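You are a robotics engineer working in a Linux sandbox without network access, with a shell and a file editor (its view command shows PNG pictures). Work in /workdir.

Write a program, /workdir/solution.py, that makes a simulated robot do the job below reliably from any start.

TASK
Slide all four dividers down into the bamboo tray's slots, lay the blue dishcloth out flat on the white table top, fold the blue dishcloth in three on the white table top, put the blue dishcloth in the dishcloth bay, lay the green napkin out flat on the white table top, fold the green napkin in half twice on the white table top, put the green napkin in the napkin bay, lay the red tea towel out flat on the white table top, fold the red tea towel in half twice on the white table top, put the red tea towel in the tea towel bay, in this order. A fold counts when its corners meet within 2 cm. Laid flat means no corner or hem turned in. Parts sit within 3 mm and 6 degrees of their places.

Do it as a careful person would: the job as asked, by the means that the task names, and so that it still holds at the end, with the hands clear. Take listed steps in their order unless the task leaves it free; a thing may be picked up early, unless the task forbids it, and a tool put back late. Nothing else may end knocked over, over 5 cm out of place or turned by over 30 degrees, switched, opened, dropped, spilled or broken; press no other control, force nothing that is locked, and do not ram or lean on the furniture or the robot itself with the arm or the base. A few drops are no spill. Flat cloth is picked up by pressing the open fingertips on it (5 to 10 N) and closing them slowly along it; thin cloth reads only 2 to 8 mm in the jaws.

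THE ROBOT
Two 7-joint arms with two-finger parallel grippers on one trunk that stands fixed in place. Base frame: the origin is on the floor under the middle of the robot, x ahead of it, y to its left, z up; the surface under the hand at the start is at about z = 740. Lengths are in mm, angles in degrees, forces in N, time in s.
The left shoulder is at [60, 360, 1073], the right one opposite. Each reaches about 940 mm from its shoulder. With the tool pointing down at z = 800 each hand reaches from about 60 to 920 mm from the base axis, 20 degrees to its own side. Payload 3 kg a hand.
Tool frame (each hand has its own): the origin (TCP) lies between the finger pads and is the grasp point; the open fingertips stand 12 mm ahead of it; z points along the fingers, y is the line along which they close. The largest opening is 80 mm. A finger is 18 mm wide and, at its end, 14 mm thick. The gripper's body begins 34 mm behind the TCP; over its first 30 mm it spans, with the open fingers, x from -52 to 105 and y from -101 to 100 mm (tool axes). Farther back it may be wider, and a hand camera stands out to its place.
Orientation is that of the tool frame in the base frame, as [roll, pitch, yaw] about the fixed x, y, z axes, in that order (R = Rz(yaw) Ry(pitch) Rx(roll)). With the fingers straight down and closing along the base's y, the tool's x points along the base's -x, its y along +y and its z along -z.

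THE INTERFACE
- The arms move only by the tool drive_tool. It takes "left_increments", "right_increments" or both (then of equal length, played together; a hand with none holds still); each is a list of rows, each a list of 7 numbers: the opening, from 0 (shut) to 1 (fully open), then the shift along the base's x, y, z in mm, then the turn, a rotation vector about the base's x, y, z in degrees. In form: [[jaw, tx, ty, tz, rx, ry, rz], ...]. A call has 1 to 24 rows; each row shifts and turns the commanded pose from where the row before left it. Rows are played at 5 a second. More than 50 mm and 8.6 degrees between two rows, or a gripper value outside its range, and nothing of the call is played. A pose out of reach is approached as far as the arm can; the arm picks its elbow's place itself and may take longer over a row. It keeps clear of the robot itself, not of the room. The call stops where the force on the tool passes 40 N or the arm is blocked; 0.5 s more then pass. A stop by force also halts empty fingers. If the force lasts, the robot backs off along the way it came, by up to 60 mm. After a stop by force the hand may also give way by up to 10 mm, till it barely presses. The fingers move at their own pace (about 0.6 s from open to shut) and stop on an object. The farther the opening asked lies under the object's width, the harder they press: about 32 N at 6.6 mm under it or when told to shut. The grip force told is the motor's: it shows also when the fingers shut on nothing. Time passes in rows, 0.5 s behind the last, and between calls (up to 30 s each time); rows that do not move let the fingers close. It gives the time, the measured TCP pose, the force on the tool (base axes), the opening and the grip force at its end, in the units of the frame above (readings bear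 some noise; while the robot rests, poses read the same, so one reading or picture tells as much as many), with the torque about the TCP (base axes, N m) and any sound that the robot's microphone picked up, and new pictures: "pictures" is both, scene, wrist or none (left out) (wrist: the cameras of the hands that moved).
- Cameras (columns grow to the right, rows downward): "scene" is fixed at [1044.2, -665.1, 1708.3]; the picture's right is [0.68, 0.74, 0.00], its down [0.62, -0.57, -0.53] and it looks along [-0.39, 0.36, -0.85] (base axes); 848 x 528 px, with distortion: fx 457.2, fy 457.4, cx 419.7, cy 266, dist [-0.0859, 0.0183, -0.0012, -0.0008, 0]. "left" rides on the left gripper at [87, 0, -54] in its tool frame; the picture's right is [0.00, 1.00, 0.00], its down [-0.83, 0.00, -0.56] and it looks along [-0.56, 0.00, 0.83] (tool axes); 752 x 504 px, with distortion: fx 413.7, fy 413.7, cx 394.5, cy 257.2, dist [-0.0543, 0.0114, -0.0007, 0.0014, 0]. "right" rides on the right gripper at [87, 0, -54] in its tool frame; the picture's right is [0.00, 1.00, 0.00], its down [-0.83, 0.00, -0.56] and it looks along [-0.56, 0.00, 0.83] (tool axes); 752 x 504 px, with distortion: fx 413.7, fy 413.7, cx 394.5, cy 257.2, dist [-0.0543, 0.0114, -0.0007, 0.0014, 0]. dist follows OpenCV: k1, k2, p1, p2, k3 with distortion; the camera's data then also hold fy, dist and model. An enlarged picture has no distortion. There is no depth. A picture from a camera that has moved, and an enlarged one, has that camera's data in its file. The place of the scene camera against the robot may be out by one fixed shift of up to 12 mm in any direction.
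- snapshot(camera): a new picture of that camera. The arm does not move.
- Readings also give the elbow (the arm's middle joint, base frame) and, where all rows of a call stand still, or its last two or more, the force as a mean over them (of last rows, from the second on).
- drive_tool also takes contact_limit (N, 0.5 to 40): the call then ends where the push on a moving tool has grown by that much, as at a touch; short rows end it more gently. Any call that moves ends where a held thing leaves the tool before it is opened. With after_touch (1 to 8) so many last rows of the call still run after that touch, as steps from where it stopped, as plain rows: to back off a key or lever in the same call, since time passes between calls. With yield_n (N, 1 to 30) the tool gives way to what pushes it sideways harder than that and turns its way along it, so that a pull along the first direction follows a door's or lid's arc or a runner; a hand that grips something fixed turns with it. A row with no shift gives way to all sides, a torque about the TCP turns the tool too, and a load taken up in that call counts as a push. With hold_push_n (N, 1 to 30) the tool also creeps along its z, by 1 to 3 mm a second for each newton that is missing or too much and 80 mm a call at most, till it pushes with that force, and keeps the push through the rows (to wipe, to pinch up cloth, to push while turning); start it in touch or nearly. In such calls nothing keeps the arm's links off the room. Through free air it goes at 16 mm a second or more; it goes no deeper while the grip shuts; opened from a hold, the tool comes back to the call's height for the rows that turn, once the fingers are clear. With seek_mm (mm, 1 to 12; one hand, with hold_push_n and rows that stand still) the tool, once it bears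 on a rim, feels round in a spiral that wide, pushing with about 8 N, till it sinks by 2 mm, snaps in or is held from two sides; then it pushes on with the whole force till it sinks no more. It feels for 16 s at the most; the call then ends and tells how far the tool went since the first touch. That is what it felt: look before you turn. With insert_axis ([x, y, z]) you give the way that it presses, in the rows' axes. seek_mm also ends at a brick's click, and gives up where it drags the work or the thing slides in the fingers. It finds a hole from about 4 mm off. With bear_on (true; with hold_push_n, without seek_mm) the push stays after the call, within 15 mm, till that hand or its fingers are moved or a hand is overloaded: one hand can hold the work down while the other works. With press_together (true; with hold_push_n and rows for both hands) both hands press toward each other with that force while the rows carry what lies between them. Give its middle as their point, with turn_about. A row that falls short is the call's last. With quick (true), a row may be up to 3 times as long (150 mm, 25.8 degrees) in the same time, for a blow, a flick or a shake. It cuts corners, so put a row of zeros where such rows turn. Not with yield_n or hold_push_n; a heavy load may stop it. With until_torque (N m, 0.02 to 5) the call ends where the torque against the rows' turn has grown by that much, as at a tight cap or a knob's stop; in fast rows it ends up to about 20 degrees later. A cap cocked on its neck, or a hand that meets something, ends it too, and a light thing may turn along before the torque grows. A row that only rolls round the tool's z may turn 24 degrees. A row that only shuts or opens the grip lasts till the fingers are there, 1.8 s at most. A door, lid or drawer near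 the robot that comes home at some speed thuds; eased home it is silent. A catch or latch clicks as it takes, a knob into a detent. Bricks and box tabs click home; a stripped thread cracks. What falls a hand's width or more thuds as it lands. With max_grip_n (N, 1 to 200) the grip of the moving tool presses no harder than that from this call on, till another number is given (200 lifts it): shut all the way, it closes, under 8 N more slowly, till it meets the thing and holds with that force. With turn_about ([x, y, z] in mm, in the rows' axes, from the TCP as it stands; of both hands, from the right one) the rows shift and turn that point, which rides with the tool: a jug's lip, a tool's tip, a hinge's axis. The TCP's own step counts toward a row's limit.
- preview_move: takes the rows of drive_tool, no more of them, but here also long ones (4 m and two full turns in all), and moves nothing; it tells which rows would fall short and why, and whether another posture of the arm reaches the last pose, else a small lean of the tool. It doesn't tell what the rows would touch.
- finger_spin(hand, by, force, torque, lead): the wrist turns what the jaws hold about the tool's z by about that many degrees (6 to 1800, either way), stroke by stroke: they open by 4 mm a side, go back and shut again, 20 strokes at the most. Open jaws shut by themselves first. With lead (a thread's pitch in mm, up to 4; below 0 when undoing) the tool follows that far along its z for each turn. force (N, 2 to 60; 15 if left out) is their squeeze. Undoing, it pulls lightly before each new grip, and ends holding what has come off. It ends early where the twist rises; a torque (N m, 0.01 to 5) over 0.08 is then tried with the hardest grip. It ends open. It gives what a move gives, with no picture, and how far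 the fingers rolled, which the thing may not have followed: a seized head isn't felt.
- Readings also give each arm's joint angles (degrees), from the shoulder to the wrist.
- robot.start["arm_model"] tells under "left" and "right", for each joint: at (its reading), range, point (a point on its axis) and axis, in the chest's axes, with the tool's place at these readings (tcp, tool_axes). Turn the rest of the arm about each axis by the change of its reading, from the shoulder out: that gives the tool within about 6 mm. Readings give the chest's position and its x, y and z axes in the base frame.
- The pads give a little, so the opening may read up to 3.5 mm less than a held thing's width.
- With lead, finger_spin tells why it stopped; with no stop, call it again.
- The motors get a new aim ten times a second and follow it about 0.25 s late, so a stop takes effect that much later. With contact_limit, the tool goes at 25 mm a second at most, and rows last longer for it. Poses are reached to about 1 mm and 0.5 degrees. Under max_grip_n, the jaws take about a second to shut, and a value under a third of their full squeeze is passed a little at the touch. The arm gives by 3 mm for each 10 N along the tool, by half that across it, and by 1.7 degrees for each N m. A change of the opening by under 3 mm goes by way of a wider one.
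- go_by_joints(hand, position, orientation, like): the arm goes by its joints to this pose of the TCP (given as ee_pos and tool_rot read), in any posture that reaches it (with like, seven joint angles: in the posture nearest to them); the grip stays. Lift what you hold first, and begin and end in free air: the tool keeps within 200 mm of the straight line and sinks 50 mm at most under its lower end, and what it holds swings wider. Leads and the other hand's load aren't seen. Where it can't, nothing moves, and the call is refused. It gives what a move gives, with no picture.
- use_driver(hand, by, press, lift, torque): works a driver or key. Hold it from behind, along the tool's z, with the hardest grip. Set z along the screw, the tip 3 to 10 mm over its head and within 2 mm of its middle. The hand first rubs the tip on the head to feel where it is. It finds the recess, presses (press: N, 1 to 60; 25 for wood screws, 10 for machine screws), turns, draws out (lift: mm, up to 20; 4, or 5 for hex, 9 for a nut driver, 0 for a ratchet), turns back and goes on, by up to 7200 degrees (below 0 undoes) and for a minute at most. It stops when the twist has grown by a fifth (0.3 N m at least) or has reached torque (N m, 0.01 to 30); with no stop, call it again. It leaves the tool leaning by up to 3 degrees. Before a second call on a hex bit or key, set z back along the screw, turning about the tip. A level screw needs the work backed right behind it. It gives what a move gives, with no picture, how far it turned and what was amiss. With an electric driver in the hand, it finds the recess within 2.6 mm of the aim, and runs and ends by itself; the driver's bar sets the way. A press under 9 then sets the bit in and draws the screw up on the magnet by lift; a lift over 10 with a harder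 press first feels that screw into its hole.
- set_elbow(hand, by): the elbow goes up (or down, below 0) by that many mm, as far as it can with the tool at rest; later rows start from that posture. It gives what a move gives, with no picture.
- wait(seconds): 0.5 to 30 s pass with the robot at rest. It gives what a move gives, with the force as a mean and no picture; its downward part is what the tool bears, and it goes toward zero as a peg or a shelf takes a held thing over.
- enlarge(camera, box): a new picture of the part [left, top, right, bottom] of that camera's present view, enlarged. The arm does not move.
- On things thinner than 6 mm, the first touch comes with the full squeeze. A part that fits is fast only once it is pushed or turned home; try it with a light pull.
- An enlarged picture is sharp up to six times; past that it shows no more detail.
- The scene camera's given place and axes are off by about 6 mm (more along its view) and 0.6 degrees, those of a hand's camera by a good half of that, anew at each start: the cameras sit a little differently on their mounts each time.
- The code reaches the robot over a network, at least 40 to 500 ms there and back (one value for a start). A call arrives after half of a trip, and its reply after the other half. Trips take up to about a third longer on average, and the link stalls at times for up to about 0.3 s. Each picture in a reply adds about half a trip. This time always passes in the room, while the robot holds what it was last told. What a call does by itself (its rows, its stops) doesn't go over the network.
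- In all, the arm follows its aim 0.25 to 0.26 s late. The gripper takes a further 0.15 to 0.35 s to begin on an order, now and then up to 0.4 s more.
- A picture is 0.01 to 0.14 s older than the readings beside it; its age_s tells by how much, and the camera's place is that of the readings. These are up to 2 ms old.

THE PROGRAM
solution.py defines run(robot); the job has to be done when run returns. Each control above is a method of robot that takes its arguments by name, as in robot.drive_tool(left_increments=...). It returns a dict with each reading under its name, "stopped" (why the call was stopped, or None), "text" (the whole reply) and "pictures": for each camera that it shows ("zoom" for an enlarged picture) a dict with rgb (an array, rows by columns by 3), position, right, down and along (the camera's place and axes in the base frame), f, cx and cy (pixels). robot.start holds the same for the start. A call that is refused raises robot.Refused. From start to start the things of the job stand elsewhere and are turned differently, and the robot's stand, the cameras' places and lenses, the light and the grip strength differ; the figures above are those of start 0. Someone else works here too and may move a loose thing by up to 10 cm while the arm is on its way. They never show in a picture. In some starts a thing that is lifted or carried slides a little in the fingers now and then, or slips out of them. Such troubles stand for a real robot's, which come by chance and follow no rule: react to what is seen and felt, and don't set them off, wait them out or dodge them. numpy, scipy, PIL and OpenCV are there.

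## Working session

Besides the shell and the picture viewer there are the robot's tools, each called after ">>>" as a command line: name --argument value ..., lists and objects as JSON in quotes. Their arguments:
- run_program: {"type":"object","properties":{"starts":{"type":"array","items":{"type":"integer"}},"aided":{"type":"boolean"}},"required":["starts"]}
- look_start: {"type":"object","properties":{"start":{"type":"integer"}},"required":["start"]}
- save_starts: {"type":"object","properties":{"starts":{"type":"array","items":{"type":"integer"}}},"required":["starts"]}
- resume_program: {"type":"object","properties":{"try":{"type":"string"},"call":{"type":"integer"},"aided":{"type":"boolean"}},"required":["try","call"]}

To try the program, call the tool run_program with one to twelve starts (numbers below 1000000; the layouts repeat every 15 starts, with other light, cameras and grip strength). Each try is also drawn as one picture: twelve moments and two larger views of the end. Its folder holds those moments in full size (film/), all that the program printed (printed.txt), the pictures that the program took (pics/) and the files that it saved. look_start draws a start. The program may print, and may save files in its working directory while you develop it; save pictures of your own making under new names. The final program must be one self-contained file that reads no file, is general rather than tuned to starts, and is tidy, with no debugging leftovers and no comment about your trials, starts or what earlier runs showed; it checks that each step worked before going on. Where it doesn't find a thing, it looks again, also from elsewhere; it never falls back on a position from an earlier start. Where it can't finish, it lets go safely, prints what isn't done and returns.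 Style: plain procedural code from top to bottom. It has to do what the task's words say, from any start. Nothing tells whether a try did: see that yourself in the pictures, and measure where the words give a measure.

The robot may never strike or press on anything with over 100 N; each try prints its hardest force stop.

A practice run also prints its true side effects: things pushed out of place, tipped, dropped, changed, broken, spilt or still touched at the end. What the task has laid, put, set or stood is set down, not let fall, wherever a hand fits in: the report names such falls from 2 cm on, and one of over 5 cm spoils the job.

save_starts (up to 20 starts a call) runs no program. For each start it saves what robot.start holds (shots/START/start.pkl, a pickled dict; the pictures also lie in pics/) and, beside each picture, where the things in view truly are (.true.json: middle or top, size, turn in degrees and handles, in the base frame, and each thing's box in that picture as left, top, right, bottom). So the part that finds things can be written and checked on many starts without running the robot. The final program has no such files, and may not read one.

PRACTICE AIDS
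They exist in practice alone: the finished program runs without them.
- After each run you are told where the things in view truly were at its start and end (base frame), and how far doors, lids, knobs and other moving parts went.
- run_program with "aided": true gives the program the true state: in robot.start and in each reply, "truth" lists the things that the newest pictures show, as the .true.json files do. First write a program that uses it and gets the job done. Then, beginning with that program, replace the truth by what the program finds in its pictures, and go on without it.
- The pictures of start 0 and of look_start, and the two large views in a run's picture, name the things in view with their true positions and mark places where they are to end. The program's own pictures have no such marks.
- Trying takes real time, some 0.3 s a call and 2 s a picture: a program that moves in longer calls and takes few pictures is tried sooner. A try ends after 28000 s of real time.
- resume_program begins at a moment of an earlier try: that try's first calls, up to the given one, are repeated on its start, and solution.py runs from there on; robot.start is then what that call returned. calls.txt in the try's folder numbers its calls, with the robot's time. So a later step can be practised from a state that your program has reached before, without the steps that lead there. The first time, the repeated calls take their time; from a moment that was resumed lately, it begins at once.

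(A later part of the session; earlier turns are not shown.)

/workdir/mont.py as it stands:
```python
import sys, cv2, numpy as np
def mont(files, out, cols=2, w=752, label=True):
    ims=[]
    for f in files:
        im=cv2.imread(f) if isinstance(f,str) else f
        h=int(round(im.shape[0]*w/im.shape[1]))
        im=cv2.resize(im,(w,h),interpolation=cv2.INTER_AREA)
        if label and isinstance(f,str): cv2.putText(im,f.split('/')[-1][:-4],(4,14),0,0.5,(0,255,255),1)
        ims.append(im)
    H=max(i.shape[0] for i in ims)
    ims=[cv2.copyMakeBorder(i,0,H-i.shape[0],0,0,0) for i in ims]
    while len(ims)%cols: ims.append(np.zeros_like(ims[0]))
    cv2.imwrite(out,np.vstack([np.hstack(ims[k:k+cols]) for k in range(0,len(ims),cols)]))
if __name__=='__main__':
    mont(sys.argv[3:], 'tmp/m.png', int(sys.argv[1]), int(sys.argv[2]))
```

View /workdir/tmp/m.png

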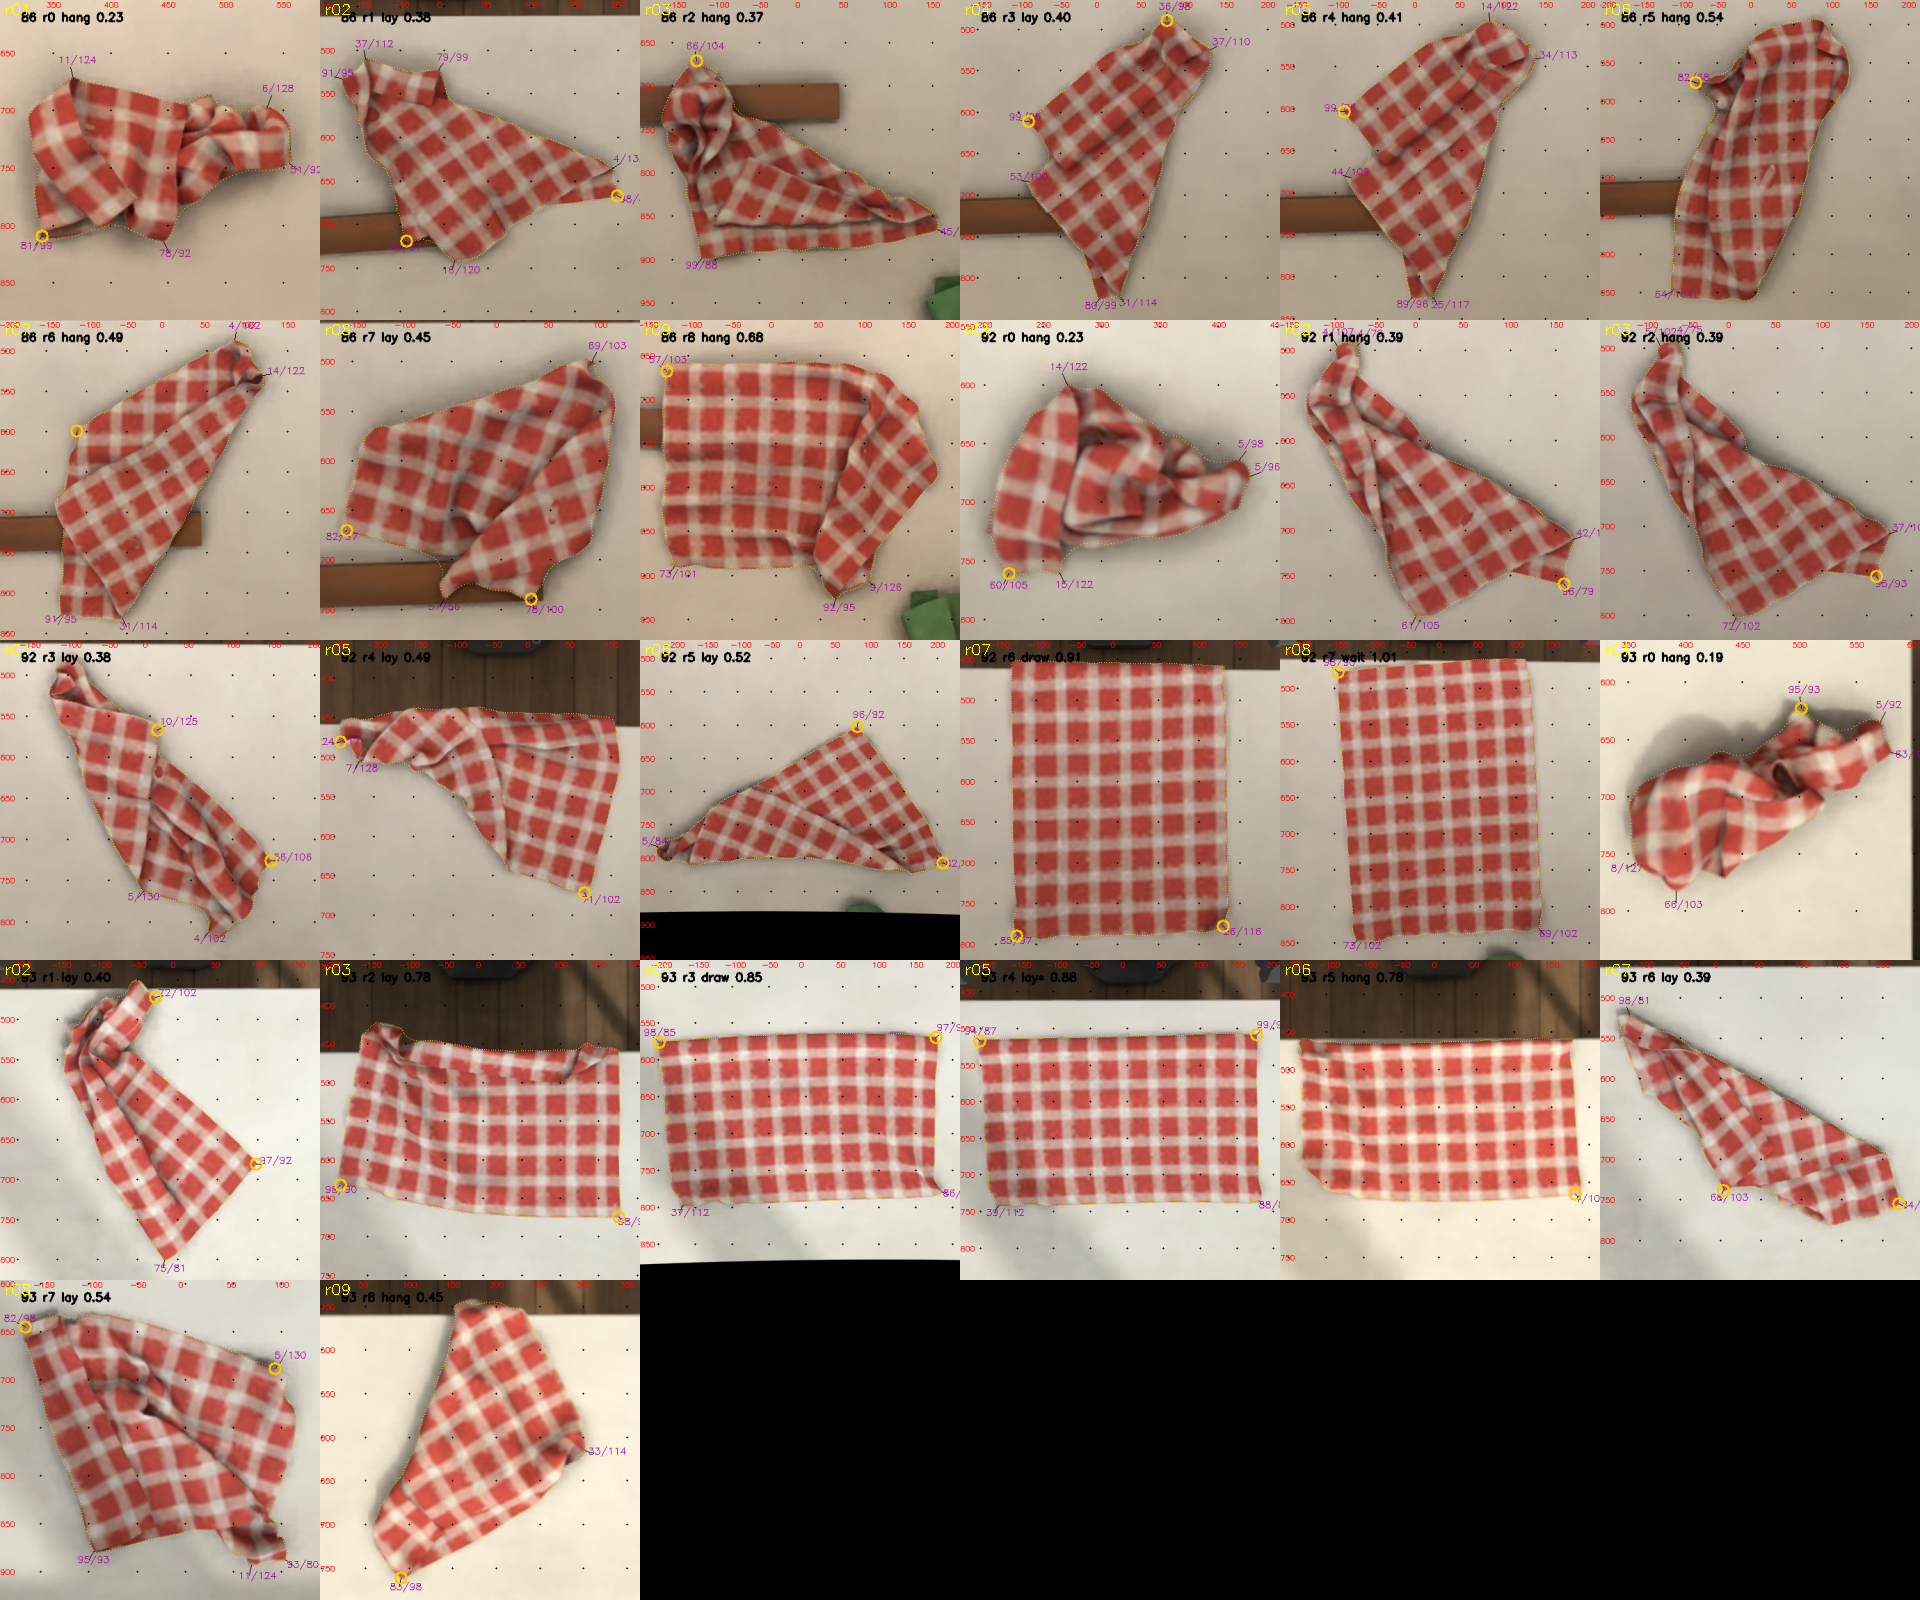

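```bash
cd /workdir && python3 mont.py 6 260 $(ls runs/027_start*/f0*[0-9].png runs/027_start*/f1*[0-9].png runs/028_start90/f0*.png runs/030_start95/f0*.png 2>/dev/null | head -24) && echo ok
```

```text
ok
```

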